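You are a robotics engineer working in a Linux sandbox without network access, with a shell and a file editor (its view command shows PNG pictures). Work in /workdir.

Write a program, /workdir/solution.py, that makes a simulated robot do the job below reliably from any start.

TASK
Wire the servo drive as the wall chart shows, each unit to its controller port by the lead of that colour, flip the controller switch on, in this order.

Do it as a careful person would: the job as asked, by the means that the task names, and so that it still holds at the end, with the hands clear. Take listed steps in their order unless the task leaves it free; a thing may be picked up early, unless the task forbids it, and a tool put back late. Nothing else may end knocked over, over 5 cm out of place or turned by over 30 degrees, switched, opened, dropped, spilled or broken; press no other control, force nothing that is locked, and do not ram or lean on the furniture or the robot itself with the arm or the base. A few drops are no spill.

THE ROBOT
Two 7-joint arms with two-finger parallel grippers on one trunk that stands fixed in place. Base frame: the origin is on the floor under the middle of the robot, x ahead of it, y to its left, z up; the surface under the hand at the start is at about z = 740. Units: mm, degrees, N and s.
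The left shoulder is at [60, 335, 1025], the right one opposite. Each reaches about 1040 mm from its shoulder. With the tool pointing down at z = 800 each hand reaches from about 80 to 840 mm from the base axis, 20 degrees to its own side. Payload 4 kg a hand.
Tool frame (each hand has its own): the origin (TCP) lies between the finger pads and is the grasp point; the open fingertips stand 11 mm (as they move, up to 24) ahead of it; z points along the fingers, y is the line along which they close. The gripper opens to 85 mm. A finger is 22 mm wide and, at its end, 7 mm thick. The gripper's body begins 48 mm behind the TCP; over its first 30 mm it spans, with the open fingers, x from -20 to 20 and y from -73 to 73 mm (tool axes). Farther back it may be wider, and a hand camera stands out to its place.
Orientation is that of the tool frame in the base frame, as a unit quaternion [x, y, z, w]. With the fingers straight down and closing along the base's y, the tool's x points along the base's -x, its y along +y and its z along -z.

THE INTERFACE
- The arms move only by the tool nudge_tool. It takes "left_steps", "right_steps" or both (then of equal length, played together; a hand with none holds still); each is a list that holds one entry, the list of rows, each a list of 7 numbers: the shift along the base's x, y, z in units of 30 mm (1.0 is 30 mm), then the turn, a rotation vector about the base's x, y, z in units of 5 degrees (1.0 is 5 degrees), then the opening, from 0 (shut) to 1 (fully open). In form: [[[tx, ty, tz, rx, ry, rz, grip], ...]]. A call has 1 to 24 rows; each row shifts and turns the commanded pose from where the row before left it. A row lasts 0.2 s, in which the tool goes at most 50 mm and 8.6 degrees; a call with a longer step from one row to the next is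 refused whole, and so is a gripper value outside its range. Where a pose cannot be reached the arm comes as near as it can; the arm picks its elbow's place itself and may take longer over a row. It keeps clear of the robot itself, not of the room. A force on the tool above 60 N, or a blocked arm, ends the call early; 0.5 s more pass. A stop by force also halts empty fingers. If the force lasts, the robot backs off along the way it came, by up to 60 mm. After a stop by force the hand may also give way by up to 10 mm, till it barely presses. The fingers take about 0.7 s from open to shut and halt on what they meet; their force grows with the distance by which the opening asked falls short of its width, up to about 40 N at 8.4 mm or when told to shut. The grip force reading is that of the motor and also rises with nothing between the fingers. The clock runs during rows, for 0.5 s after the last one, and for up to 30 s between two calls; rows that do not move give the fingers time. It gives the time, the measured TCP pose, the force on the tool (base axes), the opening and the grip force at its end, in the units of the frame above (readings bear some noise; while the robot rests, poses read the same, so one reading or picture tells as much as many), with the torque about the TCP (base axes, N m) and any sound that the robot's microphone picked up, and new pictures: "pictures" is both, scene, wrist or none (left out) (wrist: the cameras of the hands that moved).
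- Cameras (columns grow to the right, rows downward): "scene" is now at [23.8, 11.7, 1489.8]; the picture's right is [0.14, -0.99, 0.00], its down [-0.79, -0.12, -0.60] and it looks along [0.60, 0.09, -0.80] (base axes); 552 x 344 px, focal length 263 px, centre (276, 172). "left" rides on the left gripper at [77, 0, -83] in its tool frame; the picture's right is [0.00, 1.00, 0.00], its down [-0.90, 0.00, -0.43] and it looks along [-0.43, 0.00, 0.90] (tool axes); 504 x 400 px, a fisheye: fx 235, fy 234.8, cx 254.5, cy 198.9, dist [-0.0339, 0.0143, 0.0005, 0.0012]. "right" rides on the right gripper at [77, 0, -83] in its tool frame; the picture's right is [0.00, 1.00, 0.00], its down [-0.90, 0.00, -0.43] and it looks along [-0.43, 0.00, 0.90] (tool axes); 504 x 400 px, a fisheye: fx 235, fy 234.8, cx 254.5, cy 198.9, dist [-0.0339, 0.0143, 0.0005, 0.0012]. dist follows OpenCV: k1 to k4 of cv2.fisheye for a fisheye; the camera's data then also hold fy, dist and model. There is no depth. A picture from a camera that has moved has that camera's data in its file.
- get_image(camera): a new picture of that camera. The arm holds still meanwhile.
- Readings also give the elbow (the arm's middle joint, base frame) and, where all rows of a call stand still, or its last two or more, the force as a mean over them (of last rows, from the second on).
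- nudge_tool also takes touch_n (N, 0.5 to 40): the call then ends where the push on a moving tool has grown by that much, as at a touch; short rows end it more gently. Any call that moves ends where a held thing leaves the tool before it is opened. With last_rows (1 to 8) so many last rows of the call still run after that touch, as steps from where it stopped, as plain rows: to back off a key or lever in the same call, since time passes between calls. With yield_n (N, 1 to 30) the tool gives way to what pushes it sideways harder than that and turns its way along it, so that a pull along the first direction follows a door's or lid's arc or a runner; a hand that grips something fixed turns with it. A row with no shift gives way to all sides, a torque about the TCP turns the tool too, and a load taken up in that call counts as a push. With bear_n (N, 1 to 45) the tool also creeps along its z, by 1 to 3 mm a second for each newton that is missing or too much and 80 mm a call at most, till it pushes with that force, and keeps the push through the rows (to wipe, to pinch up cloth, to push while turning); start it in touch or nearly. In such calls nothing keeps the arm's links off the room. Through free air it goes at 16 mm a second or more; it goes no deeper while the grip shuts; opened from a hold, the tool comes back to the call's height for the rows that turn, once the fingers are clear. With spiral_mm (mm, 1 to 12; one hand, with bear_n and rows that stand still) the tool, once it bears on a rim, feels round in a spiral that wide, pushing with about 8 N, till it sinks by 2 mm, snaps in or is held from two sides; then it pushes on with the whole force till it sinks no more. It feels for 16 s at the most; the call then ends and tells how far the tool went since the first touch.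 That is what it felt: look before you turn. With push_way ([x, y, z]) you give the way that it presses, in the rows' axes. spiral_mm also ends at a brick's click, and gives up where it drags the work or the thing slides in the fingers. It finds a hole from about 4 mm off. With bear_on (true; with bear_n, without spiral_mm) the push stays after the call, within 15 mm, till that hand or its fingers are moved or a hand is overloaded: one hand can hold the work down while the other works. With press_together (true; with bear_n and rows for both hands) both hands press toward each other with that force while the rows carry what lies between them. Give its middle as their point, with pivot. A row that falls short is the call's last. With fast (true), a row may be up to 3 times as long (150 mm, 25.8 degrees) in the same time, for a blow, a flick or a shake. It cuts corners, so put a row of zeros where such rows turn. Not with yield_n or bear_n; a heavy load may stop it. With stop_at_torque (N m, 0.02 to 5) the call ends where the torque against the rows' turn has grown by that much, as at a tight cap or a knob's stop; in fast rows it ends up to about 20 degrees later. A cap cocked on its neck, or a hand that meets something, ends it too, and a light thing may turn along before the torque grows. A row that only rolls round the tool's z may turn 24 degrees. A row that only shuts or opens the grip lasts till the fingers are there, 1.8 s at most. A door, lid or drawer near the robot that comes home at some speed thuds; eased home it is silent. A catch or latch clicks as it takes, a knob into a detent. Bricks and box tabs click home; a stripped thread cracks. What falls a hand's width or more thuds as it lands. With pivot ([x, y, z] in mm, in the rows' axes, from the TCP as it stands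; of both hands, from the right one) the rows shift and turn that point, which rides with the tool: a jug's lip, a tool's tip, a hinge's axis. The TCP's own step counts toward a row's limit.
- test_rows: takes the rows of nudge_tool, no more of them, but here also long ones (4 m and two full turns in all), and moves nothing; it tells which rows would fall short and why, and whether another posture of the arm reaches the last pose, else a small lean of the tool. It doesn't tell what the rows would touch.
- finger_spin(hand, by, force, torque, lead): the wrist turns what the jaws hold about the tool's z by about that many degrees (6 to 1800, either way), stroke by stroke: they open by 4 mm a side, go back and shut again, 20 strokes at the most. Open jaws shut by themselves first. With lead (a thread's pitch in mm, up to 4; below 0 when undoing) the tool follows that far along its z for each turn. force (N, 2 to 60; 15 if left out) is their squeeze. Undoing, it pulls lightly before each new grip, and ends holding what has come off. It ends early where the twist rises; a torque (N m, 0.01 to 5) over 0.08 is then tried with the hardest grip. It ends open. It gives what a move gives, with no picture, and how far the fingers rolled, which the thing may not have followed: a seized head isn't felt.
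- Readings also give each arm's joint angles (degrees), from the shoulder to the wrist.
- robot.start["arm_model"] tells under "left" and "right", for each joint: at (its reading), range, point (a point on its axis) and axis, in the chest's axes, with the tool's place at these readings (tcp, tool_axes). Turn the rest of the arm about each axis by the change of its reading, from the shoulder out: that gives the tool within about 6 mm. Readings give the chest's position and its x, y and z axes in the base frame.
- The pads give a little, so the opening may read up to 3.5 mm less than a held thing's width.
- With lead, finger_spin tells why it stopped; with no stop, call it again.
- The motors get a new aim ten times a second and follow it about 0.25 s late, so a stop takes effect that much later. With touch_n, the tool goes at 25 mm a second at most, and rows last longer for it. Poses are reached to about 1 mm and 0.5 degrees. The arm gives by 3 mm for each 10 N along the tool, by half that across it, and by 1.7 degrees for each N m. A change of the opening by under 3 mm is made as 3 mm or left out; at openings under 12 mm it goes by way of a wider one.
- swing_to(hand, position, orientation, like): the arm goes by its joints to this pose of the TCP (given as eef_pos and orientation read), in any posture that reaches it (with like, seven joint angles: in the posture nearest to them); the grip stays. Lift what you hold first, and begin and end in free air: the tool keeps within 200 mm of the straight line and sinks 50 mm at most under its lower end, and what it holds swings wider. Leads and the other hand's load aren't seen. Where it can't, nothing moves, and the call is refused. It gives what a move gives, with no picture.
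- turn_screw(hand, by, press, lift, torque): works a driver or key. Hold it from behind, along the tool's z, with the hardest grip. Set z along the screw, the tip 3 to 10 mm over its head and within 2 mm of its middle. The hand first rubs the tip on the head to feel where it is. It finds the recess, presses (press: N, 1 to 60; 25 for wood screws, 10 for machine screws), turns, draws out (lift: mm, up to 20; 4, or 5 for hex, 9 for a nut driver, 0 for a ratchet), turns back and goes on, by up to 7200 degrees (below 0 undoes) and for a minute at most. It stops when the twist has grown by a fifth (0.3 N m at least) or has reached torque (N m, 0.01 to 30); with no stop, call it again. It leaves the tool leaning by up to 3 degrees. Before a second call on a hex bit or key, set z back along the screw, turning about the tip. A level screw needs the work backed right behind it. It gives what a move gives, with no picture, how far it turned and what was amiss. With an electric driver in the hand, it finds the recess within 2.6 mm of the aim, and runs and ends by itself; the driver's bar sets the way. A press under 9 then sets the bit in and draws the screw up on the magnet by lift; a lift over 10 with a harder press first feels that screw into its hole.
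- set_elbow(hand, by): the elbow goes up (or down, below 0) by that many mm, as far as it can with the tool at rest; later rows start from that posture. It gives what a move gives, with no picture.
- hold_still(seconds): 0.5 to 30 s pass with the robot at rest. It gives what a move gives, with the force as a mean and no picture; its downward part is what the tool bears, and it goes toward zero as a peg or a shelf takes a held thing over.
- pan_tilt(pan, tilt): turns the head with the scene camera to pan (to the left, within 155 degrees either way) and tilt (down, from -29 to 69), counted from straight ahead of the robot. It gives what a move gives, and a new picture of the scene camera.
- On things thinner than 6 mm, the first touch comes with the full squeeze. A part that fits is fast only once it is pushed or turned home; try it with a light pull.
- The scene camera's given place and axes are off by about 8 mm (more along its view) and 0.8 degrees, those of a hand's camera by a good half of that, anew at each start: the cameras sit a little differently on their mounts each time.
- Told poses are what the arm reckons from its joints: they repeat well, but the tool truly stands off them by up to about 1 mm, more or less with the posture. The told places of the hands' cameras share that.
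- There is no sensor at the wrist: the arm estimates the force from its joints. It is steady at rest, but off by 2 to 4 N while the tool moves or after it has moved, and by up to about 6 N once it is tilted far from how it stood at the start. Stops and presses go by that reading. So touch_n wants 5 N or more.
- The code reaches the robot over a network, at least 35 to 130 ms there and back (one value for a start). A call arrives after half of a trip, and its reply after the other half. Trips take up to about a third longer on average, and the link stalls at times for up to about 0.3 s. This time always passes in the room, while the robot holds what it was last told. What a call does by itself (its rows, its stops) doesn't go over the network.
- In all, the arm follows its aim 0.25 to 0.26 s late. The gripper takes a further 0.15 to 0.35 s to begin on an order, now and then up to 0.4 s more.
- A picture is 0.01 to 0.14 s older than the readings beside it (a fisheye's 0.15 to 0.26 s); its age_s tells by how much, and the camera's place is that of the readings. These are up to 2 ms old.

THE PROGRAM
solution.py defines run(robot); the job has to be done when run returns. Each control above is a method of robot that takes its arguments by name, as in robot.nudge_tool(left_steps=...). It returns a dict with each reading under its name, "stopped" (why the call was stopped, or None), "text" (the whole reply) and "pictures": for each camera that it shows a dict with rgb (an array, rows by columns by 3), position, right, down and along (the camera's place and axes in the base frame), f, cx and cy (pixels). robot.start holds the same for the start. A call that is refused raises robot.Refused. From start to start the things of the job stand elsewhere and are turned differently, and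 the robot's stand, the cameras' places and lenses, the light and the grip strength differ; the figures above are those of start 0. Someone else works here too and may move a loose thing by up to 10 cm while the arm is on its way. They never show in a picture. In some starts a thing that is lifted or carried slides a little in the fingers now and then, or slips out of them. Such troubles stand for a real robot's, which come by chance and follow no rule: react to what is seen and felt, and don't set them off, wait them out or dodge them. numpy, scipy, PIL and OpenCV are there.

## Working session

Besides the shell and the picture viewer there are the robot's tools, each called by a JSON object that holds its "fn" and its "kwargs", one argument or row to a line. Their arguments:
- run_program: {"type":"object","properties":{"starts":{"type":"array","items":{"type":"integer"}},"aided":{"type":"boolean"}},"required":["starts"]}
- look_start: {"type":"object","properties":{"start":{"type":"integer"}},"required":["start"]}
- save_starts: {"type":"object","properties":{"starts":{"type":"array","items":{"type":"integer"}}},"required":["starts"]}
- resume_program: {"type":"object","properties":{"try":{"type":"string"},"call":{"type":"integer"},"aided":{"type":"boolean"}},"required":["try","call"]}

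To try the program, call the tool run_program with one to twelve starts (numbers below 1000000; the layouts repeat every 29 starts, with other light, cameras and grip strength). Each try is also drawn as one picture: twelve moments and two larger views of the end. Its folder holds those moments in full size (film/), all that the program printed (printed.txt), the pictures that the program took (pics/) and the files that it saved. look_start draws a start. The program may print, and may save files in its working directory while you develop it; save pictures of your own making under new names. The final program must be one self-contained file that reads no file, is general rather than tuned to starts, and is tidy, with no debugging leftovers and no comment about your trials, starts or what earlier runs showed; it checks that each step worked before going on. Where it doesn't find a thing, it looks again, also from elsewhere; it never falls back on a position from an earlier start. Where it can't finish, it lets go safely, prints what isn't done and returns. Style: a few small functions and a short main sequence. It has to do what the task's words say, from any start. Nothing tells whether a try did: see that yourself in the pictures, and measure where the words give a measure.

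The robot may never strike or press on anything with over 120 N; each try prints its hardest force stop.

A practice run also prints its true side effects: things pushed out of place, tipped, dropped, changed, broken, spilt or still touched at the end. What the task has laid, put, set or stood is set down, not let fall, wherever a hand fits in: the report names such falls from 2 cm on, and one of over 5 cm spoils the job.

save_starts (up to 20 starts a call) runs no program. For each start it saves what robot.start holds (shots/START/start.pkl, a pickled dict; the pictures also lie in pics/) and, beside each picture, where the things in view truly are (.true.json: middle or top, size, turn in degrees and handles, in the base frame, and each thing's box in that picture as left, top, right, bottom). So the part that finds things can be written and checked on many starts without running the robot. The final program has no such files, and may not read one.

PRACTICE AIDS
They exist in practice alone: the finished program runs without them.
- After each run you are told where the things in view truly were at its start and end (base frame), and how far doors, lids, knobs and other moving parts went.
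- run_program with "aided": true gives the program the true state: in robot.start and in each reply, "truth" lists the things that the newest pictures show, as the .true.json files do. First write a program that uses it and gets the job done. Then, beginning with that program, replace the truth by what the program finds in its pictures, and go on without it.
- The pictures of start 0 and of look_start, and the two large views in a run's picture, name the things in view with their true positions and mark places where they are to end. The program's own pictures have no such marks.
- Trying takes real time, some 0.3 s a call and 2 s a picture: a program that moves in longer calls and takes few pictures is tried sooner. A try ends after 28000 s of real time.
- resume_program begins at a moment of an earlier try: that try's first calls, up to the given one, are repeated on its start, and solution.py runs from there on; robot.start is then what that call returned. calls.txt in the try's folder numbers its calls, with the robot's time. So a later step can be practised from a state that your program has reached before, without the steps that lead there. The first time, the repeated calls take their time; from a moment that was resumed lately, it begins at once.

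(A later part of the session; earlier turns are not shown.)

```bash
cd /workdir; ls -lat runs | head -5; cut -c1-330 runs/005*/printed.txt
```

```text
total 28
drwxr-xr-x 4 agent agent 4096 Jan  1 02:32 005_start25
drwxr-xr-x 4 agent agent 4096 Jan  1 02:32 005_start0
drwxr-xr-x 4 agent agent 4096 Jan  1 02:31 005_start9
drwxr-xr-x 7 agent agent 4096 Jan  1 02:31 .
go left t 1.6 pos [ 449.8  250.2 1099.7] err [-0.2  0.2 -0.3] F [1.9, -0.2, -1.6] M [-0.01, 0.25, -0.12] gap 85.0 0.0 None []
go right t 3.6 pos [ 449.6 -250.  1099.7] err [-0.4  0.  -0.3] F [-0.1, -0.1, 0.2] M [-0.08, 0.03, 0.01] gap 85.0 0.1 None []
[-17.8, 15.3, -39.2, 82.4, 9.6, 85.7, 158.8]
refused it found no way there; nothing moved
[14.9, 11.5, 4.5, 83.6, -1.0, 84.9, 169.6]
t: 21.7
left_eef_pos: [449.8, 249.9, 1099.6]
left_orientation: [0.0, 1.0, 0.0, 0.0]
left_wrist_force: [-0.6, -0.4, -1.8]
left_moment: [-0.05, -0.2, -0.21]
left_finger_gap: 85.0
left_finger_force: 0.1
left_joint angles: [-17.8, 15.3, -39.2, 82.4, 9.6, 85.7, 158.8]
left_elbow: [160.1, 369.1, 1431.9]
right_eef_pos: [450.0, -250.1, 1099.5]
right_orientation: [0.001, 1.0, 0.0, -0.001]
right_wrist_force: [0.4, -1.0, 1.1]
right_moment: [0.09, 0.06, 0.02]
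right_finger_gap: 85.0
right_finger_force: 0.0
right_joint angles: [30.4, 11.9, 24.3, 84.0, 175.1, -85.3, -6.3]
right_elbow: [140.1, -289.9, 1436.2]
chest position: [-0.0, -0.2, 1024.7]
chest axes: [[1.0, 0.0, 0.0], [0.0, 1.0, 0.0], [0.0, 0.0, 1.0]]
head pan, tilt: [8.3, 52.8]
0.4911692142486572 {'stopped': None, 'text': 'left hand would fall short: row 2 (row 2: joint 7 at its end (1 is at the shoulder); short by 31.0 mm and 35.0 degrees; another posture of the arm reaches the last pose)', 'left hand would fall short': 'row 2 (row 2: joint 7 at its end (1 is at the shoulder); short by 31.0 mm and 35.
0.4654541015625 {'stopped': None, 'text': 'left hand would fall short: row 2 (row 2: joint 4 at its end (1 is at the shoulder); short by 90.0 mm and 0.0 degrees; no clear posture reaches the last pose from here; it does with the tool turned by [-20.0, -21.0, -6.0] degrees about the base axes)', 'left hand would fall short': 'row
0.10154294967651367 {'stopped': None, 'text': 'every row is in reach', 'every row is in reach': '', 'truth': [{'name': 'black lead', 'centre': [460.0, -147.0, 745.0], 'corners': [[403.0, -106.0, 745.0], [402.0, -191.0, 743.0], [563.0, -193.0, 748.0], [554.0, -87.0, 748.0]], 'top_z': 748.0}, {'name': 'black plug', 'centre': [588.
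go right t 24.1 pos [ 399.2 -419.8 1099.9] err [-0.8  0.2 -0.1] F [0.6, 0.4, 0.3] M [-0.11, 0.08, 0.04] gap 85.0 0.0 None []
go left t 26.5 pos [549.9 249.9 860.3] err [-0.1 -0.1  0.3] F [-0.4, 0.7, -1.1] M [-0.31, -0.1, -0.29] gap 85.0 0.1 None []
    0 [-7.0, 32.2, -25.9, 107.7, 33.7, 32.1, 139.2] [279.9, 363.1, 1381.9]
go left t 29.6 pos [550.4 249.8 860.2] err [ 0.4 -0.2  0.2] F [-1.9, -0.1, -1.3] M [-0.11, -0.08, -0.15] gap 85.0 0.1 None []
    -60 [-37.4, 84.3, -106.2, 100.4, 82.3, 89.7, 175.5] [384.1, 595.1, 1073.0]
go left t 30.8 pos [550.2 249.8 860.6] err [ 0.2 -0.2  0.6] F [0.2, 0.3, -2.1] M [-0.21, 0.04, -0.15] gap 85.0 0.1 None ['left hand out of reach, approached as far as the arm can: row 1 (row 1: joint 7 at its end (1 is at the shoulder); short by 0.0 mm and 6.0 degrees)']
    -120 [-32.5, 94.6, -119.8, 100.3, 90.8, 105.0, 175.1] [406.0, 567.9, 996.3]
go left t 33.4 pos [550.3 249.8 859.9] err [ 0.3 -0.2 -0.1] F [0.8, 0.8, -0.2] M [-0.14, 0.2, -0.23] gap 85.0 0.1 None []
    0 [-30.7, 80.8, -103.5, 106.8, 91.9, 96.6, 104.1] [409.9, 553.0, 1097.9]
go left t 36.9 pos [550. 250. 860.] err [0. 0. 0.] F [1.1, 1.4, -2.5] M [-0.06, 0.2, -0.06] gap 85.0 0.1 None []
    90 [-17.8, 68.5, -82.6, 86.9, 74.1, 97.8, 23.4] [427.0, 458.9, 1185.0]
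go left t 40.3 pos [600.2 499.6 859.2] err [ 0.2 -0.4 -0.8] F [0.2, -0.6, -2.5] M [0.0, -0.12, -0.15] gap 85.0 0.0 None []
    0 [-57.5, 78.5, -97.4, 91.9, 86.7, 84.9, 144.1] [270.0, 682.8, 1114.9]
go left t 42.8 pos [458.3 499.5 860.6] err [ 8.3 -0.5  0.6] F [0.8, 1.5, -0.7] M [-0.39, 0.18, -0.23] gap 85.0 0.1 None ['left hand out of reach, approached as far as the arm can: row 6 (row 6: joint 6, 7 at its end (1 is at the shoulder); short by 8.0 mm and 2.0 degrees)']
    -40 [-63.8, 101.8, -130.9, 110.6, 89.0, 116.9, 175.3] [227.8, 707.0, 943.1]
go left t 47.3 pos [ 619.6 -119.   860.2] err [-0.4  1.   0.2] F [-1.5, 0.5, -2.2] M [-0.11, -0.26, -0.15] gap 85.0 0.1 None []
    0 [23.6, 80.5, -94.4, 47.6, 100.2, 94.7, 109.8] [443.9, 175.0, 1099.9]
go left t 49.9 pos [400.  100.7 860.6] err [0.  0.7 0.6] F [-0.6, 0.7, -2.8] M [-0.1, -0.13, -0.3] gap 85.0 0.0 None []
    30 [-1.2, 70.3, -94.9, 113.2, 78.9, 98.4, 38.3] [454.1, 350.1, 1172.2]
go left t 52.1 pos [599.6  99.7 859.2] err [-0.4 -0.3 -0.8] F [0.4, 1.7, -1.4] M [-0.25, -0.14, -0.32] gap 85.0 0.0 None []
    0 [-9.1, 77.7, -95.3, 87.2, 92.7, 92.7, 101.6] [463.0, 407.0, 1120.0]
go left t 1.8 pos [ 449.7  249.7 1099.9] err [-0.3 -0.3 -0.1] F [-1.1, 0.4, -0.4] M [0.04, -0.31, 0.2] gap 85.2 0.0 None []
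go right t 3.2 pos [ 449.8 -249.9 1100.1] err [-0.2  0.1  0.1] F [0.7, -0.5, -1.1] M [0.1, 0.12, 0.03] gap 85.2 0.0 None []
[-2.8, 12.6, -18.3, 82.9, 3.9, 85.1, 164.6]
t: 15.8
left_eef_pos: [449.4, 250.2, 1100.2]
left_orientation: [0.002, 1.0, 0.0, 0.002]
left_wrist_force: [0.2, 2.1, -0.1]
left_moment: [-0.08, 0.1, 0.1]
left_finger_gap: 85.2
left_finger_force: 0.1
left_joint angles: [-6.1, 12.8, -22.8, 83.0, -175.0, -84.9, -16.4]
left_elbow: [150.1, 346.1, 1435.9]
right_eef_pos: [449.9, -250.2, 1100.2]
right_orientation: [0.0, 1.0, 0.0, 0.0]
right_wrist_force: [1.1, 0.3, -1.0]
right_moment: [0.01, 0.2, -0.01]
right_finger_gap: 85.2
right_finger_force: 0.1
right_joint angles: [-37.0, 30.7, -82.2, 81.8, 30.5, 93.0, 137.9]
right_elbow: [220.9, -465.1, 1390.1]
chest position: [-0.1, 0.1, 1024.7]
chest axes: [[1.0, 0.0, 0.0], [0.0, 1.0, 0.0], [0.0, 0.0, 1.0]]
head pan, tilt: [-26.1, 58.4]
[-37.0, 30.7, -82.2, 81.8, 30.5, 93.0, 137.9]
t: 33.7
left_eef_pos: [449.3, 250.1, 1100.2]
left_orientation: [0.002, 1.0, 0.0, 0.002]
left_wrist_force: [-0.5, 1.1, 0.2]
left_moment: [0.01, -0.07, 0.17]
left_finger_gap: 85.2
left_finger_force: 0.1
left_joint angles: [-6.1, 12.8, -22.8, 83.0, -175.0, -84.9, -16.4]
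left_elbow: [149.9, 344.9, 1436.1]
right_eef_pos: [449.9, -250.3, 1100.5]
right_orientation: [-0.002, 1.0, -0.002, 0.001]
right_wrist_force: [-0.3, -0.4, -0.5]
right_moment: [0.12, 0.05, -0.05]
right_finger_gap: 85.2
right_finger_force: 0.1
right_joint angles: [-36.7, 29.7, -80.7, 81.9, -150.5, -92.5, -41.0]
right_elbow: [215.8, -460.0, 1393.1]
chest position: [-0.1, 0.1, 1024.7]
chest axes: [[1.0, 0.0, 0.0], [0.0, 1.0, 0.0], [0.0, 0.0, 1.0]]
head pan, tilt: [-26.1, 58.4]
0.19992470741271973 {'stopped': None, 'text': 'every row is in reach', 'every row is in reach': '', 'truth': [{'name': 'black lead', 'centre': [383.0, -230.0, 744.0], 'corners': [[319.0, -261.0, 742.0], [476.0, -301.0, 748.0], [486.0, -192.0, 748.0], [334.0, -178.0, 742.0]], 'top_z': 748.0}, {'name': 'black plug', 'centre': [520
0.33011722564697266 {'stopped': None, 'text': 'left hand would fall short: row 2 (row 2: joint 4 at its end (1 is at the shoulder); short by 91.0 mm and 0.0 degrees; no clear posture reaches the last pose from here; it does with the tool turned by [-20.0, -21.0, -5.0] degrees about the base axes)', 'left hand would fall short': 
0.10415315628051758 {'stopped': None, 'text': 'every row is in reach', 'every row is in reach': '', 'truth': [{'name': 'black lead', 'centre': [383.0, -230.0, 744.0], 'corners': [[319.0, -261.0, 742.0], [476.0, -301.0, 748.0], [486.0, -192.0, 748.0], [334.0, -178.0, 742.0]], 'top_z': 748.0}, {'name': 'black plug', 'centre': [520
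go right t 35.9 pos [ 399.5 -419.7 1099.4] err [-0.5  0.3 -0.6] F [0.8, 0.3, -0.2] M [0.01, 0.13, 0.02] gap 85.2 0.1 None []
go left t 38.3 pos [550.  250.2 860.1] err [0.  0.2 0.1] F [0.0, 2.1, -0.3] M [-0.19, -0.03, 0.0] gap 85.2 0.1 None []
    0 [-3.0, 31.3, -19.9, 107.5, -152.9, -31.1, -35.1] [275.9, 347.1, 1385.0]
go left t 40.9 pos [550.4 250.4 859.8] err [ 0.4  0.4 -0.2] F [-0.2, 2.1, 0.7] M [-0.24, -0.11, 0.05] gap 85.2 0.0 None []
    -60 [-30.5, 43.8, -51.0, 100.7, -148.7, -42.2, 29.5] [304.1, 483.0, 1331.9]
go left t 43.5 pos [550.1 249.2 859.9] err [ 0.1 -0.8 -0.1] F [0.0, 3.0, -0.4] M [-0.38, 0.12, 0.13] gap 85.2 0.1 None []
    -120 [-30.9, 59.5, -66.6, 83.9, -140.0, -70.7, 83.3] [363.9, 522.0, 1244.0]
go left t 47.5 pos [550.5 250.9 860.2] err [0.5 0.9 0.2] F [-0.5, 1.9, 0.7] M [-0.1, -0.12, -0.02] gap 85.2 0.0 None []
    0 [-4.8, 31.5, -21.8, 107.9, -151.5, -30.6, -35.8] [276.1, 354.0, 1385.0]
go left t 50.9 pos [550.2 249.7 860. ] err [ 0.2 -0.3  0. ] F [1.9, 1.6, -0.1] M [-0.16, 0.32, 0.29] gap 85.2 0.1 None []
    90 [15.6, 39.5, -3.8, 87.9, -160.9, -59.1, -119.3] [318.9, 263.0, 1350.0]
go left t 54.3 pos [599.4 500.8 860.4] err [-0.6  0.8  0.4] F [-0.1, 1.0, 1.7] M [-0.22, -0.05, 0.11] gap 85.2 0.1 None []
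    0 [-44.0, 43.1, -39.1, 93.0, -146.2, -40.4, -7.7] [259.9, 533.0, 1334.9]
go left t 56.5 pos [450.3 499.9 859.6] err [ 0.3 -0.1 -0.4] F [0.4, 1.4, 0.6] M [-0.06, 0.2, 0.01] gap 85.2 0.0 None []
    -40 [-73.4, 43.4, -60.8, 110.9, -144.4, -42.4, 37.3] [133.1, 605.9, 1334.1]
go left t 60.9 pos [ 620.  -121.2  859.3] err [ 0.  -1.2 -0.7] F [-0.2, 1.5, -1.5] M [-0.05, -0.12, 0.13] gap 85.2 0.0 None []
    0 [34.8, 60.6, -24.6, 47.0, -145.3, -67.5, -57.2] [363.1, 125.8, 1233.0]
go left t 63.5 pos [400.3 100.7 860.3] err [0.3 0.7 0.3] F [0.6, 0.7, 0.1] M [-0.03, -0.03, 0.07] gap 85.2 0.0 None []
    30 [33.9, 26.9, -14.6, 114.6, -146.6, -40.6, -102.6] [220.0, 228.9, 1401.2]
go left t 65.4 pos [600.   99.8 859.4] err [ 0.  -0.2 -0.6] F [0.1, 0.8, -0.6] M [-0.14, 0.13, -0.02] gap 85.2 0.1 None []
    0 [11.3, 42.2, -25.9, 88.1, -143.7, -44.6, -53.9] [336.1, 280.9, 1338.0]
go left t 1.4 pos [ 450.1  250.2 1099.4] err [ 0.1  0.2 -0.6] F [0.3, -0.6, -0.1] M [0.07, 0.06, 0.01] gap 85.2 0.1 None []
go right t 3.3 pos [ 449.7 -250.2 1099.8] err [-0.3 -0.2 -0.2] F [-0.7, -1.0, -0.7] M [0.15, -0.12, -0.02] gap 85.2 0.1 None []
[-6.3, 12.8, -22.9, 83.1, 5.0, 84.8, 163.7]
t: 16.6
left_eef_pos: [450.3, 249.9, 1099.4]
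left_orientation: [0.003, 1.0, 0.001, 0.003]
left_wrist_force: [-0.1, 0.5, 0.6]
left_moment: [0.06, -0.12, -0.05]
left_finger_gap: 85.2
left_finger_force: 0.0
left_joint angles: [-6.0, 12.8, -22.8, 83.2, -174.8, -84.6, -16.5]
left_elbow: [149.9, 344.9, 1436.0]
right_eef_pos: [449.7, -249.9, 1099.9]
right_orientation: [-0.001, 1.0, 0.0, 0.0]
right_wrist_force: [-0.8, -0.7, 0.7]
right_moment: [-0.05, -0.17, 0.12]
right_finger_gap: 85.2
right_finger_force: 0.1
right_joint angles: [13.9, 11.5, 3.2, 83.5, -0.6, 85.0, 169.3]
right_elbow: [143.2, -314.9, 1437.0]
chest position: [0.0, -0.1, 1025.0]
chest axes: [[1.0, 0.0, 0.0], [0.0, 1.0, 0.0], [0.0, 0.0, 1.0]]
head pan, tilt: [24.9, 57.1]
[13.9, 11.5, 3.2, 83.5, -0.6, 85.0, 169.3]
refused it found no way there; nothing moved
0.1005101203918457 {'stopped': None, 'text': 'every row is in reach', 'every row is in reach': '', 'truth': [{'name': 'black lead', 'centre': [469.0, -92.0, 744.0], 'corners': [[403.0, -61.0, 746.0], [431.0, -151.0, 742.0], [584.0, -119.0, 748.0], [541.0, -9.0, 748.0]], 'top_z': 748.0}, {'name': 'black plug', 'centre': [574.0, -
0.3108358383178711 {'stopped': None, 'text': 'left hand would fall short: row 2 (row 2: joint 4 at its end (1 is at the shoulder); short by 88.0 mm and 0.0 degrees; no clear posture reaches the last pose from here; it does with the tool turned by [-20.0, -21.0, -5.0] degrees about the base axes)', 'left hand would fall short': '
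0.09564065933227539 {'stopped': None, 'text': 'every row is in reach', 'every row is in reach': '', 'truth': [{'name': 'black lead', 'centre': [469.0, -92.0, 744.0], 'corners': [[403.0, -61.0, 746.0], [431.0, -151.0, 742.0], [584.0, -119.0, 748.0], [541.0, -9.0, 748.0]], 'top_z': 748.0}, {'name': 'black plug', 'centre': [574.0, 
go right t 19.6 pos [ 400.3 -420.6 1100.2] err [ 0.3 -0.6  0.2] F [0.2, -0.4, -0.5] M [-0.01, 0.13, 0.09] gap 85.2 0.1 None []
go left t 21.9 pos [548.9 249.9 860.6] err [-1.1 -0.1  0.6] F [-0.1, 0.4, 0.2] M [0.12, 0.08, -0.01] gap 85.2 0.1 None []
    0 [-1.9, 30.6, -17.9, 108.2, -155.4, -29.6, -32.5] [271.9, 343.1, 1388.1]
go left t 24.5 pos [549.9 249.9 859.6] err [-0.1 -0.1 -0.4] F [0.4, -0.2, -0.1] M [0.04, 0.07, 0.09] gap 85.2 0.1 None []
    -60 [-29.3, 42.6, -49.0, 101.3, -149.9, -40.9, 29.7] [302.2, 474.0, 1338.2]
go left t 27.1 pos [550.4 250.2 859.5] err [ 0.4  0.2 -0.5] F [1.5, -0.7, 0.0] M [-0.11, 0.35, -0.06] gap 85.2 0.0 None []
    -120 [-30.0, 58.6, -64.6, 83.2, -141.7, -70.7, 85.1] [364.0, 516.0, 1249.1]
go left t 31.2 pos [550.5 249.7 860. ] err [ 0.5 -0.3  0. ] F [0.0, -0.1, -0.8] M [0.09, 0.24, -0.01] gap 85.2 0.1 None []
    0 [-2.6, 31.1, -19.2, 107.7, -153.6, -30.3, -34.4] [274.8, 344.9, 1386.0]
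go left t 34.6 pos [549.9 249.4 859.4] err [-0.1 -0.6 -0.6] F [0.3, 0.7, 0.0] M [-0.06, -0.03, 0.04] gap 85.2 0.1 None []
    90 [14.9, 39.5, -5.0, 88.2, -159.8, -59.0, -120.3] [320.2, 265.9, 1350.2]
go left t 38.0 pos [600.8 501.4 860.4] err [0.8 1.4 0.4] F [0.7, -1.0, -0.5] M [0.06, 0.21, 0.11] gap 85.2 0.1 None []
    0 [-44.3, 43.6, -39.9, 92.4, -145.3, -41.3, -8.1] [260.9, 535.1, 1331.9]
go left t 40.2 pos [450.  499.6 860.5] err [ 0.  -0.4  0.5] F [1.1, 0.0, -0.3] M [0.09, 0.26, -0.09] gap 85.2 0.0 None []
    -40 [-73.2, 43.4, -61.4, 111.0, -143.3, -42.8, 35.6] [134.0, 605.1, 1334.0]
go left t 44.5 pos [ 619.7 -119.3  860. ] err [-0.3  0.7  0. ] F [0.9, 0.7, -0.6] M [-0.18, 0.38, 0.15] gap 85.2 0.0 None []
    0 [34.1, 60.1, -25.7, 48.7, -144.1, -66.5, -58.2] [364.0, 131.2, 1237.1]
go left t 47.1 pos [399.7  99.7 860.3] err [-0.3 -0.3  0.3] F [0.2, 0.4, -0.7] M [0.1, 0.01, -0.17] gap 85.2 0.1 None []
    30 [33.6, 27.1, -15.1, 114.4, -146.3, -41.0, -103.0] [222.1, 229.1, 1400.1]
go left t 49.3 pos [600.9 100.4 860.3] err [0.9 0.4 0.3] F [0.2, 0.5, -0.6] M [-0.17, 0.22, 0.03] gap 85.2 0.1 None []
    0 [10.7, 42.4, -26.7, 87.7, -143.5, -45.1, -53.4] [338.0, 284.0, 1337.0]
```

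```bash
cd /workdir; cat > dev/aided.py <<'E'
import numpy as np, cv2, time, pickle
from scipy.spatial.transform import Rotation as Rot
DOWN = np.array([[-1.,0,0],[0,1,0],[0,0,-1]])
def turn(ax,a): return Rot.from_euler(ax,a,degrees=True).as_matrix()
def tool(yaw=0,lean=15): return turn('z',yaw)@turn('y',-lean)@DOWN
LOG=open('log.txt','w'); PICS=[]
def log(*a): print(*a,file=LOG,flush=True)
class Hand:
    def __init__(s,robot,name):
        s.robot,s.name,s.side=robot,name,1 if name=='left' else -1
        s.o=robot.start; s.gap=85; s.p,s.R=s.pose()
    def read(s,k): return s.o[f'{s.name}_{k}']
    def pose(s): return np.array(s.read('eef_pos')),Rot.from_quat(s.read('orientation')).as_matrix()
    def rows(s,poses,step):
        p,R=s.p,s.R; rows=[]
        for p1,R1 in poses:
            d=np.array(p1)-p; w=Rot.from_matrix(R1@R.T).as_rotvec(degrees=True)
            n=int(max(1,np.ceil(np.linalg.norm(d)/step),np.ceil(np.linalg.norm(w)/8)))
            rows+=[[*map(float,d/n/30),*map(float,w/n/5),s.gap/85]]*n; p,R=np.array(p1,float),R1
        return rows
    def play(s,rows,**k):
        while rows:
            s.o=s.robot.nudge_tool(**{s.name+'_steps':[rows[:24]]},**k); rows=rows[24:]
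            if s.o['stopped']: break
        s.extra=[l for l in s.o['text'].split('\n') if not l.startswith(('t:','left_','right_','chest','head','left joints','right joints'))]
    def move(s,*poses,gap=None,step=45,still=1,**k):
        if gap is not None: s.gap=gap
        s.play(s.rows(poses,step)+[[0.]*6+[s.gap/85]]*still,**k)
        if poses: s.p,s.R=np.array(poses[-1][0],float),poses[-1][1]
        err=s.pose()[0]-s.p
        if s.o['stopped'] or np.linalg.norm(err)>3 or k: s.p,s.R=s.pose()
        log(f"  {s.name} t={s.o['t']} at {s.read('eef_pos')} err {err.round(1)} F {s.read('wrist_force')} gap {s.read('finger_gap')}",s.extra or '')
    def pic(s,tag):
        s.o=s.robot.get_image(camera=s.name); PICS.append((tag,s.name,s.o['pictures'][s.name],s.pose(),s.o.get('truth'),s.read('finger_gap')))
    def reach(s,*poses):
        return 'every row' in s.robot.test_rows(**{s.name+'_steps':[s.rows(poses,5000) if 0 else s.long(poses)]})['text']
    def long(s,poses):
        p,R=s.p,s.R; rows=[]
        for p1,R1 in poses:
            rows.append([*map(float,(p1-p)/30),*map(float,Rot.from_matrix(R1@R.T).as_rotvec(degrees=True)/5),s.gap/85]); p,R=np.array(p1,float),R1
        return rows
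    def home(s): return np.array([420.,s.side*400,1020]),tool()
    def flip(s):
        s.move(([500,s.side*330,1020],tool(0,50)))
        log(s.read('joint angles'))
        p,R=s.home()
        s.o=s.robot.swing_to(hand=s.name,position=list(p),orientation=list(Rot.from_matrix(R).as_quat()),like=[-40,25,-40,105,-150,-45,-20])
        s.p,s.R=p,R; log(s.o['t'],s.read('joint angles'))
PIN={'red':10,'green':10,'blue':13,'yellow':30,'black':30}
SOCK={'red':(-310,-20),'green':(-228,20),'blue':(-123,60),'yellow':(397,100),'black':(262,140)}
def plugs(o,c):
    out=[]
    for t in o['truth']:
        if t['name']==c+' plug':
            yaw=t['yaw']+90; u=turn('z',yaw)[:,0]
            out.append((np.array(t['centre'])+u*(6-PIN[c]/2),(yaw+180)%360-180,t['tilt']))
    return out
def inhand(h,c,tag):
    p,R=h.pose()
    P=min(plugs(h.o,c),key=lambda q:np.linalg.norm(q[0]-p),default=None)
    if P: log('   ',tag,'in tool',((P[0]-p)@R).round(1),P[1:])
def run(robot):
    L,R=Hand(robot,'left'),Hand(robot,'right')
    sw=[t for t in robot.start['truth'] if 'switch' in t['name']][0]['pivot']
    for h in(L,R): h.flip()
    cur=None
    for c in('black','green','red','blue','yellow'):
        for k,dy in enumerate(SOCK[c]):
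            S=np.array([sw[0]-32,sw[1]+dy,786.])
            o=robot.get_image(camera='scene')
            P=[q for q in plugs(o,c) if not(q[0][0]>S[0]-22 and q[0][2]>780)]
            log('==',c,k,S,[(q[0].round(),q[1:]) for q in P])
            if not P: continue
            sgn=np.sign(SOCK[c][0]-SOCK[c][1])
            pos,yaw,_=max(P,key=lambda q:q[0][1]*sgn)
            u=turn('z',yaw)[:,0]; G=pos-7*u+[0,0,20]; G[2]=max(G[2],768); T=S+[-PIN[c]-22,0,20]
            h=L if pos[1]+S[1]>0 else R
            if cur and cur is not h: cur.move(cur.home())
            cur=h
            up=np.array([0,0,1.])
            if not h.reach((G+up*80,tool(yaw)),(G,tool(yaw)),(G+up*70,tool(yaw)),(T+[-10,0,30],tool()),(T+[PIN[c],0,0],tool())): log('UNREACHABLE'); continue
            h.move((G+up*90,tool(yaw)),(G+up*50,tool(yaw)),gap=32); h.pic('pre '+c)
            h.move((G,tool(yaw)),step=20)
            h.move(gap=0); h.pic('shut '+c); inhand(h,c,'shut')
            h.move((G*[1,1,0]+up*840,tool(yaw)),(T+[-8,0,34],tool()),(T+[-8,0,0],tool()),step=25,still=2); h.pic('front '+c); inhand(h,c,'front')
            h.move(still=3,bear_n=35,spiral_mm=3,push_way=[1,0,0]); inhand(h,c,'in')
            log('    depth',(h.pose()[0]-T).round(1))
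            h.move(gap=26)
            h.move((h.p+[-8,0,70],tool()),step=25); h.pic('done '+c)
    cur.move(cur.home())
    robot.get_image(camera='scene')
    pickle.dump(PICS,open('log.pkl','wb'))
E
cp dev/aided.py solution.py
```

```text
(no output)
```

{"fn": "run_program", "kwargs": {
  "starts": [0,7,12,16,23,25],
  "aided": true
}}

```text
start 0: the program crashed; ended at 40 s after 8 calls; force stops 0; side effects: none; picture: runs/006_start0/film.png
truly, at the start (base frame, mm): black lead middle [460.0, -147.0, 745.0]; black plug middle [588.0, -84.0, 748.0], turned -86.0 degrees; black plug middle [597.0, -192.0, 748.0], turned -89.0 degrees; yellow lead middle [444.0, 310.0, 743.0]; yellow plug middle [587.0, 309.0, 748.0], turned -113.0 degrees; yellow plug middle [544.0, 207.0, 748.0], turned -113.0 degrees; blue lead middle [437.0, -3.0, 744.0]; blue plug middle [513.0, 112.0, 748.0], turned -55.0 degrees; blue plug middle [570.0, 16.0, 747.0], turned -59.0 degrees; green lead middle [493.0, -141.0, 743.0]; green plug middle [625.0, -134.0, 747.0], turned -111.0 degrees; green plug middle [587.0, -238.0, 747.0], turned -110.0 degrees; red lead middle [481.0, 15.0, 744.0]; red plug middle [606.0, 74.0, 747.0], turned -89.0 degrees; red plug middle [600.0, -40.0, 747.0], turned -84.0 degrees; controller switch middle [715.0, -40.0, 848.0], turned to 0.0 degrees (shut 0.0, open 90.0)
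truly, at the end (base frame, mm): black lead middle [460.0, -147.0, 745.0]; black plug middle [588.0, -84.0, 748.0], turned -86.0 degrees; black plug middle [597.0, -192.0, 748.0], turned -89.0 degrees; yellow lead middle [444.0, 310.0, 743.0]; yellow plug middle [587.0, 309.0, 748.0], turned -113.0 degrees; yellow plug middle [544.0, 207.0, 748.0], turned -113.0 degrees; blue lead middle [437.0, -3.0, 744.0]; blue plug middle [513.0, 112.0, 748.0], turned -55.0 degrees; blue plug middle [570.0, 16.0, 747.0], turned -59.0 degrees; green lead middle [493.0, -141.0, 743.0]; green plug middle [625.0, -134.0, 747.0], turned -111.0 degrees; green plug middle [587.0, -238.0, 747.0], turned -110.0 degrees; red lead middle [481.0, 15.0, 744.0]; red plug middle [606.0, 74.0, 747.0], turned -89.0 degrees; red plug middle [600.0, -40.0, 747.0], turned -84.0 degrees; controller switch middle [715.0, -40.0, 848.0], turned to 0.0 degrees (shut 0.0, open 90.0)
truly, parts that move: controller switch turns from 0 (shut) to 90 (open) degrees: 0 at the start, 0 to 0 on the way, 0 at the end
Traceback (most recent call last):
  File "solution.py", line 82, in run
    h.move((G+up*90,tool(yaw)),(G+up*50,tool(yaw)),gap=32); h.pic('pre '+c)
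                                                            ~~~~~^^^^^^^^^^
  File "solution.py", line 34, in pic
    s.o=s.robot.get_image(camera=s.name); PICS.append((tag,s.name,s.o['pictures'][s.name],s.pose(),s.o.get('truth'),s.read('finger_gap')))
                                                                                          ~~~~~~^^
  File "solution.py", line 13, in pose
    def pose(s): return np.array(s.read('eef_pos')),Rot.from_quat(s.read('orientation')).as_matrix()
                                 ~~~~~~^^^^^^^^^^^
  File "solution.py", line 12, in read
    def read(s,k): return s.o[f'{s.name}_{k}']
                          ~~~^^^^^^^^^^^^^^^^^
KeyError: 'left_eef_pos'

start 7: the program crashed; ended at 42 s after 8 calls; force stops 0; side effects: none; picture: runs/006_start7/film.png
truly, at the start (base frame, mm): black lead middle [478.0, -129.0, 745.0]; black plug middle [613.0, -79.0, 748.0], turned -95.0 degrees; black plug middle [603.0, -189.0, 748.0], turned -95.0 degrees; yellow lead middle [445.0, 301.0, 743.0]; yellow plug middle [559.0, 388.0, 748.0], turned -75.0 degrees; yellow plug middle [587.0, 282.0, 748.0], turned -75.0 degrees; blue lead middle [471.0, 18.0, 744.0]; blue plug middle [553.0, 123.0, 747.0], turned -57.0 degrees; blue plug middle [605.0, 33.0, 747.0], turned -64.0 degrees; green lead middle [404.0, -244.0, 743.0]; green plug middle [522.0, -180.0, 747.0], turned -86.0 degrees; green plug middle [530.0, -290.0, 747.0], turned -86.0 degrees; red lead middle [505.0, -78.0, 743.0]; red plug middle [629.0, -25.0, 747.0], turned -87.0 degrees; red plug middle [627.0, -133.0, 747.0], turned -91.0 degrees; controller switch middle [715.0, -40.0, 848.0], turned to 0.0 degrees (shut 0.0, open 90.0)
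truly, at the end (base frame, mm): black lead middle [478.0, -129.0, 745.0]; black plug middle [613.0, -79.0, 748.0], turned -95.0 degrees; black plug middle [603.0, -189.0, 748.0], turned -95.0 degrees; yellow lead middle [445.0, 301.0, 743.0]; yellow plug middle [559.0, 388.0, 748.0], turned -75.0 degrees; yellow plug middle [587.0, 282.0, 748.0], turned -75.0 degrees; blue lead middle [471.0, 18.0, 744.0]; blue plug middle [553.0, 123.0, 747.0], turned -57.0 degrees; blue plug middle [605.0, 33.0, 747.0], turned -64.0 degrees; green lead middle [404.0, -244.0, 743.0]; green plug middle [522.0, -180.0, 747.0], turned -86.0 degrees; green plug middle [530.0, -290.0, 747.0], turned -86.0 degrees; red lead middle [505.0, -78.0, 743.0]; red plug middle [629.0, -25.0, 747.0], turned -87.0 degrees; red plug middle [627.0, -133.0, 747.0], turned -91.0 degrees; controller switch middle [715.0, -40.0, 848.0], turned to 0.0 degrees (shut 0.0, open 90.0)
truly, parts that move: controller switch turns from 0 (shut) to 90 (open) degrees: 0 at the start, 0 to 0 on the way, 0 at the end
Traceback (most recent call last):
  File "solution.py", line 82, in run
    h.move((G+up*90,tool(yaw)),(G+up*50,tool(yaw)),gap=32); h.pic('pre '+c)
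                                                            ~~~~~^^^^^^^^^^
  File "solution.py", line 34, in pic
    s.o=s.robot.get_image(camera=s.name); PICS.append((tag,s.name,s.o['pictures'][s.name],s.pose(),s.o.get('truth'),s.read('finger_gap')))
                                                                                          ~~~~~~^^
  File "solution.py", line 13, in pose
    def pose(s): return np.array(s.read('eef_pos')),Rot.from_quat(s.read('orientation')).as_matrix()
                                 ~~~~~~^^^^^^^^^^^
  File "solution.py", line 12, in read
    def read(s,k): return s.o[f'{s.name}_{k}']
                          ~~~^^^^^^^^^^^^^^^^^
KeyError: 'left_eef_pos'

start 12: the program crashed; ended at 30 s after 8 calls; force stops 0; side effects: none; picture: runs/006_start12/film.png
truly, at the start (base frame, mm): black lead middle [457.0, -70.0, 743.0]; black plug middle [597.0, -39.0, 748.0], turned -100.0 degrees; black plug middle [578.0, -147.0, 748.0], turned -100.0 degrees; yellow lead middle [466.0, 465.0, 743.0]; yellow plug middle [608.0, 486.0, 748.0], turned -104.0 degrees; yellow plug middle [581.0, 379.0, 748.0], turned -104.0 degrees; blue lead middle [435.0, 292.0, 743.0]; blue plug middle [571.0, 289.0, 747.0], turned -115.0 degrees; blue plug middle [524.0, 189.0, 747.0], turned -115.0 degrees; green lead middle [381.0, -254.0, 742.0]; green plug middle [499.0, -191.0, 747.0], turned -86.0 degrees; green plug middle [506.0, -301.0, 747.0], turned -86.0 degrees; red lead middle [515.0, 157.0, 743.0]; red plug middle [641.0, 205.0, 747.0], turned -93.0 degrees; red plug middle [634.0, 95.0, 747.0], turned -93.0 degrees; controller switch middle [715.0, 10.0, 848.0], turned to 0.0 degrees (shut 0.0, open 90.0)
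truly, at the end (base frame, mm): black lead middle [457.0, -70.0, 743.0]; black plug middle [597.0, -39.0, 748.0], turned -100.0 degrees; black plug middle [578.0, -147.0, 748.0], turned -100.0 degrees; yellow lead middle [466.0, 465.0, 743.0]; yellow plug middle [608.0, 486.0, 748.0], turned -104.0 degrees; yellow plug middle [581.0, 379.0, 748.0], turned -104.0 degrees; blue lead middle [435.0, 292.0, 743.0]; blue plug middle [571.0, 289.0, 747.0], turned -115.0 degrees; blue plug middle [524.0, 189.0, 747.0], turned -115.0 degrees; green lead middle [381.0, -254.0, 742.0]; green plug middle [499.0, -191.0, 747.0], turned -86.0 degrees; green plug middle [506.0, -301.0, 747.0], turned -86.0 degrees; red lead middle [515.0, 157.0, 743.0]; red plug middle [641.0, 205.0, 747.0], turned -93.0 degrees; red plug middle [634.0, 95.0, 747.0], turned -93.0 degrees; controller switch middle [715.0, 10.0, 848.0], turned to 0.0 degrees (shut 0.0, open 90.0)
truly, parts that move: controller switch turns from 0 (shut) to 90 (open) degrees: 0 at the start, 0 to 0 on the way, 0 at the end
Traceback (most recent call last):
  File "solution.py", line 82, in run
    h.move((G+up*90,tool(yaw)),(G+up*50,tool(yaw)),gap=32); h.pic('pre '+c)
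                                                            ~~~~~^^^^^^^^^^
  File "solution.py", line 34, in pic
    s.o=s.robot.get_image(camera=s.name); PICS.append((tag,s.name,s.o['pictures'][s.name],s.pose(),s.o.get('truth'),s.read('finger_gap')))
                                                                                          ~~~~~~^^
  File "solution.py", line 13, in pose
    def pose(s): return np.array(s.read('eef_pos')),Rot.from_quat(s.read('orientation')).as_matrix()
                                 ~~~~~~^^^^^^^^^^^
  File "solution.py", line 12, in read
    def read(s,k): return s.o[f'{s.name}_{k}']
                          ~~~^^^^^^^^^^^^^^^^^
KeyError: 'left_eef_pos'

start 16: the program crashed; ended at 36 s after 8 calls; force stops 0; side effects: none; picture: runs/006_start16/film.png
truly, at the start (base frame, mm): black lead middle [475.0, -260.0, 743.0]; black plug middle [581.0, -193.0, 748.0], turned -68.0 degrees; black plug middle [623.0, -294.0, 748.0], turned -68.0 degrees; yellow lead middle [463.0, 317.0, 743.0]; yellow plug middle [604.0, 296.0, 748.0], turned -121.0 degrees; yellow plug middle [548.0, 201.0, 748.0], turned -121.0 degrees; blue lead middle [470.0, 61.0, 744.0]; blue plug middle [591.0, 138.0, 747.0], turned -79.0 degrees; blue plug middle [593.0, 26.0, 747.0], turned -78.0 degrees; green lead middle [378.0, -359.0, 742.0]; green plug middle [449.0, -246.0, 747.0], turned -56.0 degrees; green plug middle [510.0, -338.0, 747.0], turned -56.0 degrees; red lead middle [486.0, -50.0, 744.0]; red plug middle [607.0, -19.0, 747.0], turned -101.0 degrees; red plug middle [606.0, -123.0, 747.0], turned -101.0 degrees; controller switch middle [715.0, -140.0, 848.0], turned to 0.0 degrees (shut 0.0, open 90.0)
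truly, at the end (base frame, mm): black lead middle [475.0, -260.0, 743.0]; black plug middle [581.0, -193.0, 748.0], turned -68.0 degrees; black plug middle [623.0, -294.0, 748.0], turned -68.0 degrees; yellow lead middle [463.0, 317.0, 743.0]; yellow plug middle [604.0, 296.0, 748.0], turned -121.0 degrees; yellow plug middle [548.0, 201.0, 748.0], turned -121.0 degrees; blue lead middle [470.0, 61.0, 744.0]; blue plug middle [591.0, 138.0, 747.0], turned -79.0 degrees; blue plug middle [593.0, 26.0, 747.0], turned -78.0 degrees; green lead middle [378.0, -359.0, 742.0]; green plug middle [449.0, -246.0, 747.0], turned -56.0 degrees; green plug middle [510.0, -338.0, 747.0], turned -56.0 degrees; red lead middle [486.0, -50.0, 744.0]; red plug middle [607.0, -19.0, 747.0], turned -101.0 degrees; red plug middle [606.0, -123.0, 747.0], turned -101.0 degrees; controller switch middle [715.0, -140.0, 848.0], turned to 0.0 degrees (shut 0.0, open 90.0)
truly, parts that move: controller switch turns from 0 (shut) to 90 (open) degrees: 0 at the start, 0 to 0 on the way, 0 at the end
Traceback (most recent call last):
  File "solution.py", line 82, in run
    h.move((G+up*90,tool(yaw)),(G+up*50,tool(yaw)),gap=32); h.pic('pre '+c)
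                                                            ~~~~~^^^^^^^^^^
  File "solution.py", line 34, in pic
    s.o=s.robot.get_image(camera=s.name); PICS.append((tag,s.name,s.o['pictures'][s.name],s.pose(),s.o.get('truth'),s.read('finger_gap')))
                                                                                          ~~~~~~^^
  File "solution.py", line 13, in pose
    def pose(s): return np.array(s.read('eef_pos')),Rot.from_quat(s.read('orientation')).as_matrix()
                                 ~~~~~~^^^^^^^^^^^
  File "solution.py", line 12, in read
    def read(s,k): return s.o[f'{s.name}_{k}']
                          ~~~^^^^^^^^^^^^^^^^^
KeyError: 'right_eef_pos'

start 23: the program crashed; ended at 38 s after 8 calls; force stops 0; side effects: none; picture: runs/006_start23/film.png
truly, at the start (base frame, mm): black lead middle [434.0, -20.0, 744.0]; black plug middle [571.0, 21.0, 748.0], turned -94.0 degrees; black plug middle [560.0, -88.0, 748.0], turned -96.0 degrees; yellow lead middle [385.0, 433.0, 743.0]; yellow plug middle [511.0, 502.0, 748.0], turned -84.0 degrees; yellow plug middle [523.0, 393.0, 748.0], turned -84.0 degrees; blue lead middle [501.0, 201.0, 743.0]; blue plug middle [570.0, 318.0, 747.0], turned -54.0 degrees; blue plug middle [634.0, 229.0, 747.0], turned -54.0 degrees; green lead middle [358.0, -108.0, 742.0]; green plug middle [470.0, -35.0, 747.0], turned -84.0 degrees; green plug middle [487.0, -146.0, 747.0], turned -80.0 degrees; red lead middle [482.0, -3.0, 743.0]; red plug middle [581.0, 75.0, 747.0], turned -84.0 degrees; red plug middle [622.0, -37.0, 747.0], turned -82.0 degrees; controller switch middle [715.0, 60.0, 848.0], turned to 0.0 degrees (shut 0.0, open 90.0)
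truly, at the end (base frame, mm): black lead middle [434.0, -20.0, 744.0]; black plug middle [571.0, 21.0, 748.0], turned -94.0 degrees; black plug middle [560.0, -88.0, 748.0], turned -96.0 degrees; yellow lead middle [385.0, 433.0, 743.0]; yellow plug middle [511.0, 502.0, 748.0], turned -84.0 degrees; yellow plug middle [523.0, 393.0, 748.0], turned -84.0 degrees; blue lead middle [501.0, 201.0, 743.0]; blue plug middle [570.0, 318.0, 747.0], turned -54.0 degrees; blue plug middle [634.0, 229.0, 747.0], turned -54.0 degrees; green lead middle [358.0, -108.0, 742.0]; green plug middle [470.0, -35.0, 747.0], turned -84.0 degrees; green plug middle [487.0, -146.0, 747.0], turned -80.0 degrees; red lead middle [482.0, -3.0, 743.0]; red plug middle [581.0, 75.0, 747.0], turned -84.0 degrees; red plug middle [622.0, -37.0, 747.0], turned -82.0 degrees; controller switch middle [715.0, 60.0, 848.0], turned to 0.0 degrees (shut 0.0, open 90.0)
truly, parts that move: controller switch turns from 0 (shut) to 90 (open) degrees: 0 at the start, 0 to 0 on the way, 0 at the end
Traceback (most recent call last):
  File "solution.py", line 82, in run
    h.move((G+up*90,tool(yaw)),(G+up*50,tool(yaw)),gap=32); h.pic('pre '+c)
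                                                            ~~~~~^^^^^^^^^^
  File "solution.py", line 34, in pic
    s.o=s.robot.get_image(camera=s.name); PICS.append((tag,s.name,s.o['pictures'][s.name],s.pose(),s.o.get('truth'),s.read('finger_gap')))
                                                                                          ~~~~~~^^
  File "solution.py", line 13, in pose
    def pose(s): return np.array(s.read('eef_pos')),Rot.from_quat(s.read('orientation')).as_matrix()
                                 ~~~~~~^^^^^^^^^^^
  File "solution.py", line 12, in read
    def read(s,k): return s.o[f'{s.name}_{k}']
                          ~~~^^^^^^^^^^^^^^^^^
KeyError: 'left_eef_pos'

start 25: the program crashed; ended at 37 s after 8 calls; force stops 0; side effects: none; picture: runs/006_start25/film.png
truly, at the start (base frame, mm): black lead middle [383.0, -230.0, 744.0]; black plug middle [520.0, -195.0, 748.0], turned -95.0 degrees; black plug middle [509.0, -308.0, 748.0], turned -101.0 degrees; yellow lead middle [367.0, 97.0, 743.0]; yellow plug middle [461.0, 183.0, 748.0], turned -80.0 degrees; yellow plug middle [528.0, 77.0, 748.0], turned -79.0 degrees; blue lead middle [383.0, 91.0, 744.0]; blue plug middle [515.0, 129.0, 747.0], turned -97.0 degrees; blue plug middle [496.0, 20.0, 747.0], turned -98.0 degrees; green lead middle [281.0, -314.0, 743.0]; green plug middle [415.0, -326.0, 747.0], turned -117.0 degrees; green plug middle [361.0, -421.0, 747.0], turned -123.0 degrees; red lead middle [384.0, -224.0, 745.0]; red plug middle [493.0, -143.0, 747.0], turned -84.0 degrees; red plug middle [513.0, -256.0, 747.0], turned -76.0 degrees; controller switch middle [615.0, -140.0, 848.0], turned to 0.0 degrees (shut 0.0, open 90.0)
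truly, at the end (base frame, mm): black lead middle [383.0, -230.0, 744.0]; black plug middle [520.0, -195.0, 748.0], turned -95.0 degrees; black plug middle [509.0, -308.0, 748.0], turned -101.0 degrees; yellow lead middle [367.0, 97.0, 743.0]; yellow plug middle [461.0, 183.0, 748.0], turned -80.0 degrees; yellow plug middle [528.0, 77.0, 748.0], turned -79.0 degrees; blue lead middle [383.0, 91.0, 744.0]; blue plug middle [515.0, 129.0, 747.0], turned -97.0 degrees; blue plug middle [496.0, 20.0, 747.0], turned -98.0 degrees; green lead middle [281.0, -314.0, 743.0]; green plug middle [415.0, -326.0, 747.0], turned -117.0 degrees; green plug middle [361.0, -421.0, 747.0], turned -123.0 degrees; red lead middle [384.0, -224.0, 745.0]; red plug middle [493.0, -143.0, 747.0], turned -84.0 degrees; red plug middle [513.0, -256.0, 747.0], turned -76.0 degrees; controller switch middle [615.0, -140.0, 848.0], turned to 0.0 degrees (shut 0.0, open 90.0)
truly, parts that move: controller switch turns from 0 (shut) to 90 (open) degrees: 0 at the start, 0 to 0 on the way, 0 at the end
Traceback (most recent call last):
  File "solution.py", line 82, in run
    h.move((G+up*90,tool(yaw)),(G+up*50,tool(yaw)),gap=32); h.pic('pre '+c)
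                                                            ~~~~~^^^^^^^^^^
  File "solution.py", line 34, in pic
    s.o=s.robot.get_image(camera=s.name); PICS.append((tag,s.name,s.o['pictures'][s.name],s.pose(),s.o.get('truth'),s.read('finger_gap')))
                                                                                          ~~~~~~^^
  File "solution.py", line 13, in pose
    def pose(s): return np.array(s.read('eef_pos')),Rot.from_quat(s.read('orientation')).as_matrix()
                                 ~~~~~~^^^^^^^^^^^
  File "solution.py", line 12, in read
    def read(s,k): return s.o[f'{s.name}_{k}']
                          ~~~^^^^^^^^^^^^^^^^^
KeyError: 'right_eef_pos'
```

```bash
cd /workdir; head -8 runs/006_start0/log.txt runs/006_start16/log.txt | cut -c1-200; sed -i "s/s.o=s.robot.get_image(camera=s.name); PICS/s.o={**s.o,**s.robot.get_image(camera=s.name)}; PICS/" dev/aided.py; cp dev/aided.py solution.py
```

```text
==> runs/006_start0/log.txt <==
  left t=2.5 at [500.5, 329.6, 1019.2] err [ 0.5 -0.4 -0.8] F [-1.3, 1.5, 0.6] gap 85.0 
[-27.4, -1.4, -26.2, 137.2, 13.8, -5.8, 166.7]
15.8 [-86.9, 8.0, -79.2, 112.0, -172.7, -52.0, 5.4]
  right t=21.6 at [499.9, -330.0, 1020.3] err [-0.1  0.   0.3] F [-1.1, 2.5, 1.9] gap 85.0 
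[-69.3, 42.6, -107.9, 136.8, 101.0, 56.8, 86.0]
36.1 [-87.6, 8.2, -80.0, 112.1, -172.4, -52.0, 4.9]
== black 0 [683. 222. 786.] [(array([579., -85., 748.]), (4.0, 90)), (array([ 588., -192.,  748.]), (1.0, 90))]
  left t=39.9 at [572.6, -84.9, 818.0] err [0.6 0.2 0. ] F [1.0, 0.0, -3.1] gap 31.5 

==> runs/006_start16/log.txt <==
  left t=2.7 at [499.8, 330.5, 1020.2] err [-0.2  0.5  0.2] F [0.8, -0.9, 1.8] gap 85.2 
[-23.9, -1.6, -22.6, 137.4, 14.1, -5.9, 166.3]
16.0 [-87.3, 7.7, -79.2, 112.1, -173.2, -51.7, 5.9]
  right t=19.1 at [499.8, -330.4, 1020.1] err [-0.2 -0.4  0.1] F [-1.4, -2.0, -1.4] gap 85.2 
[-71.0, 39.3, -106.2, 136.6, 100.9, 52.6, 85.2]
33.6 [-89.3, 8.2, -81.8, 112.4, -172.2, -51.4, 4.8]
== black 0 [683. 122. 786.] [(array([ 573., -196.,  748.]), (22.0, 90)), (array([ 615., -297.,  748.]), (22.0, 90))]
  right t=36.3 at [565.8, -198.4, 818.6] err [-0.4  0.6  0.6] F [0.5, -1.6, 0.3] gap 32.4 
```

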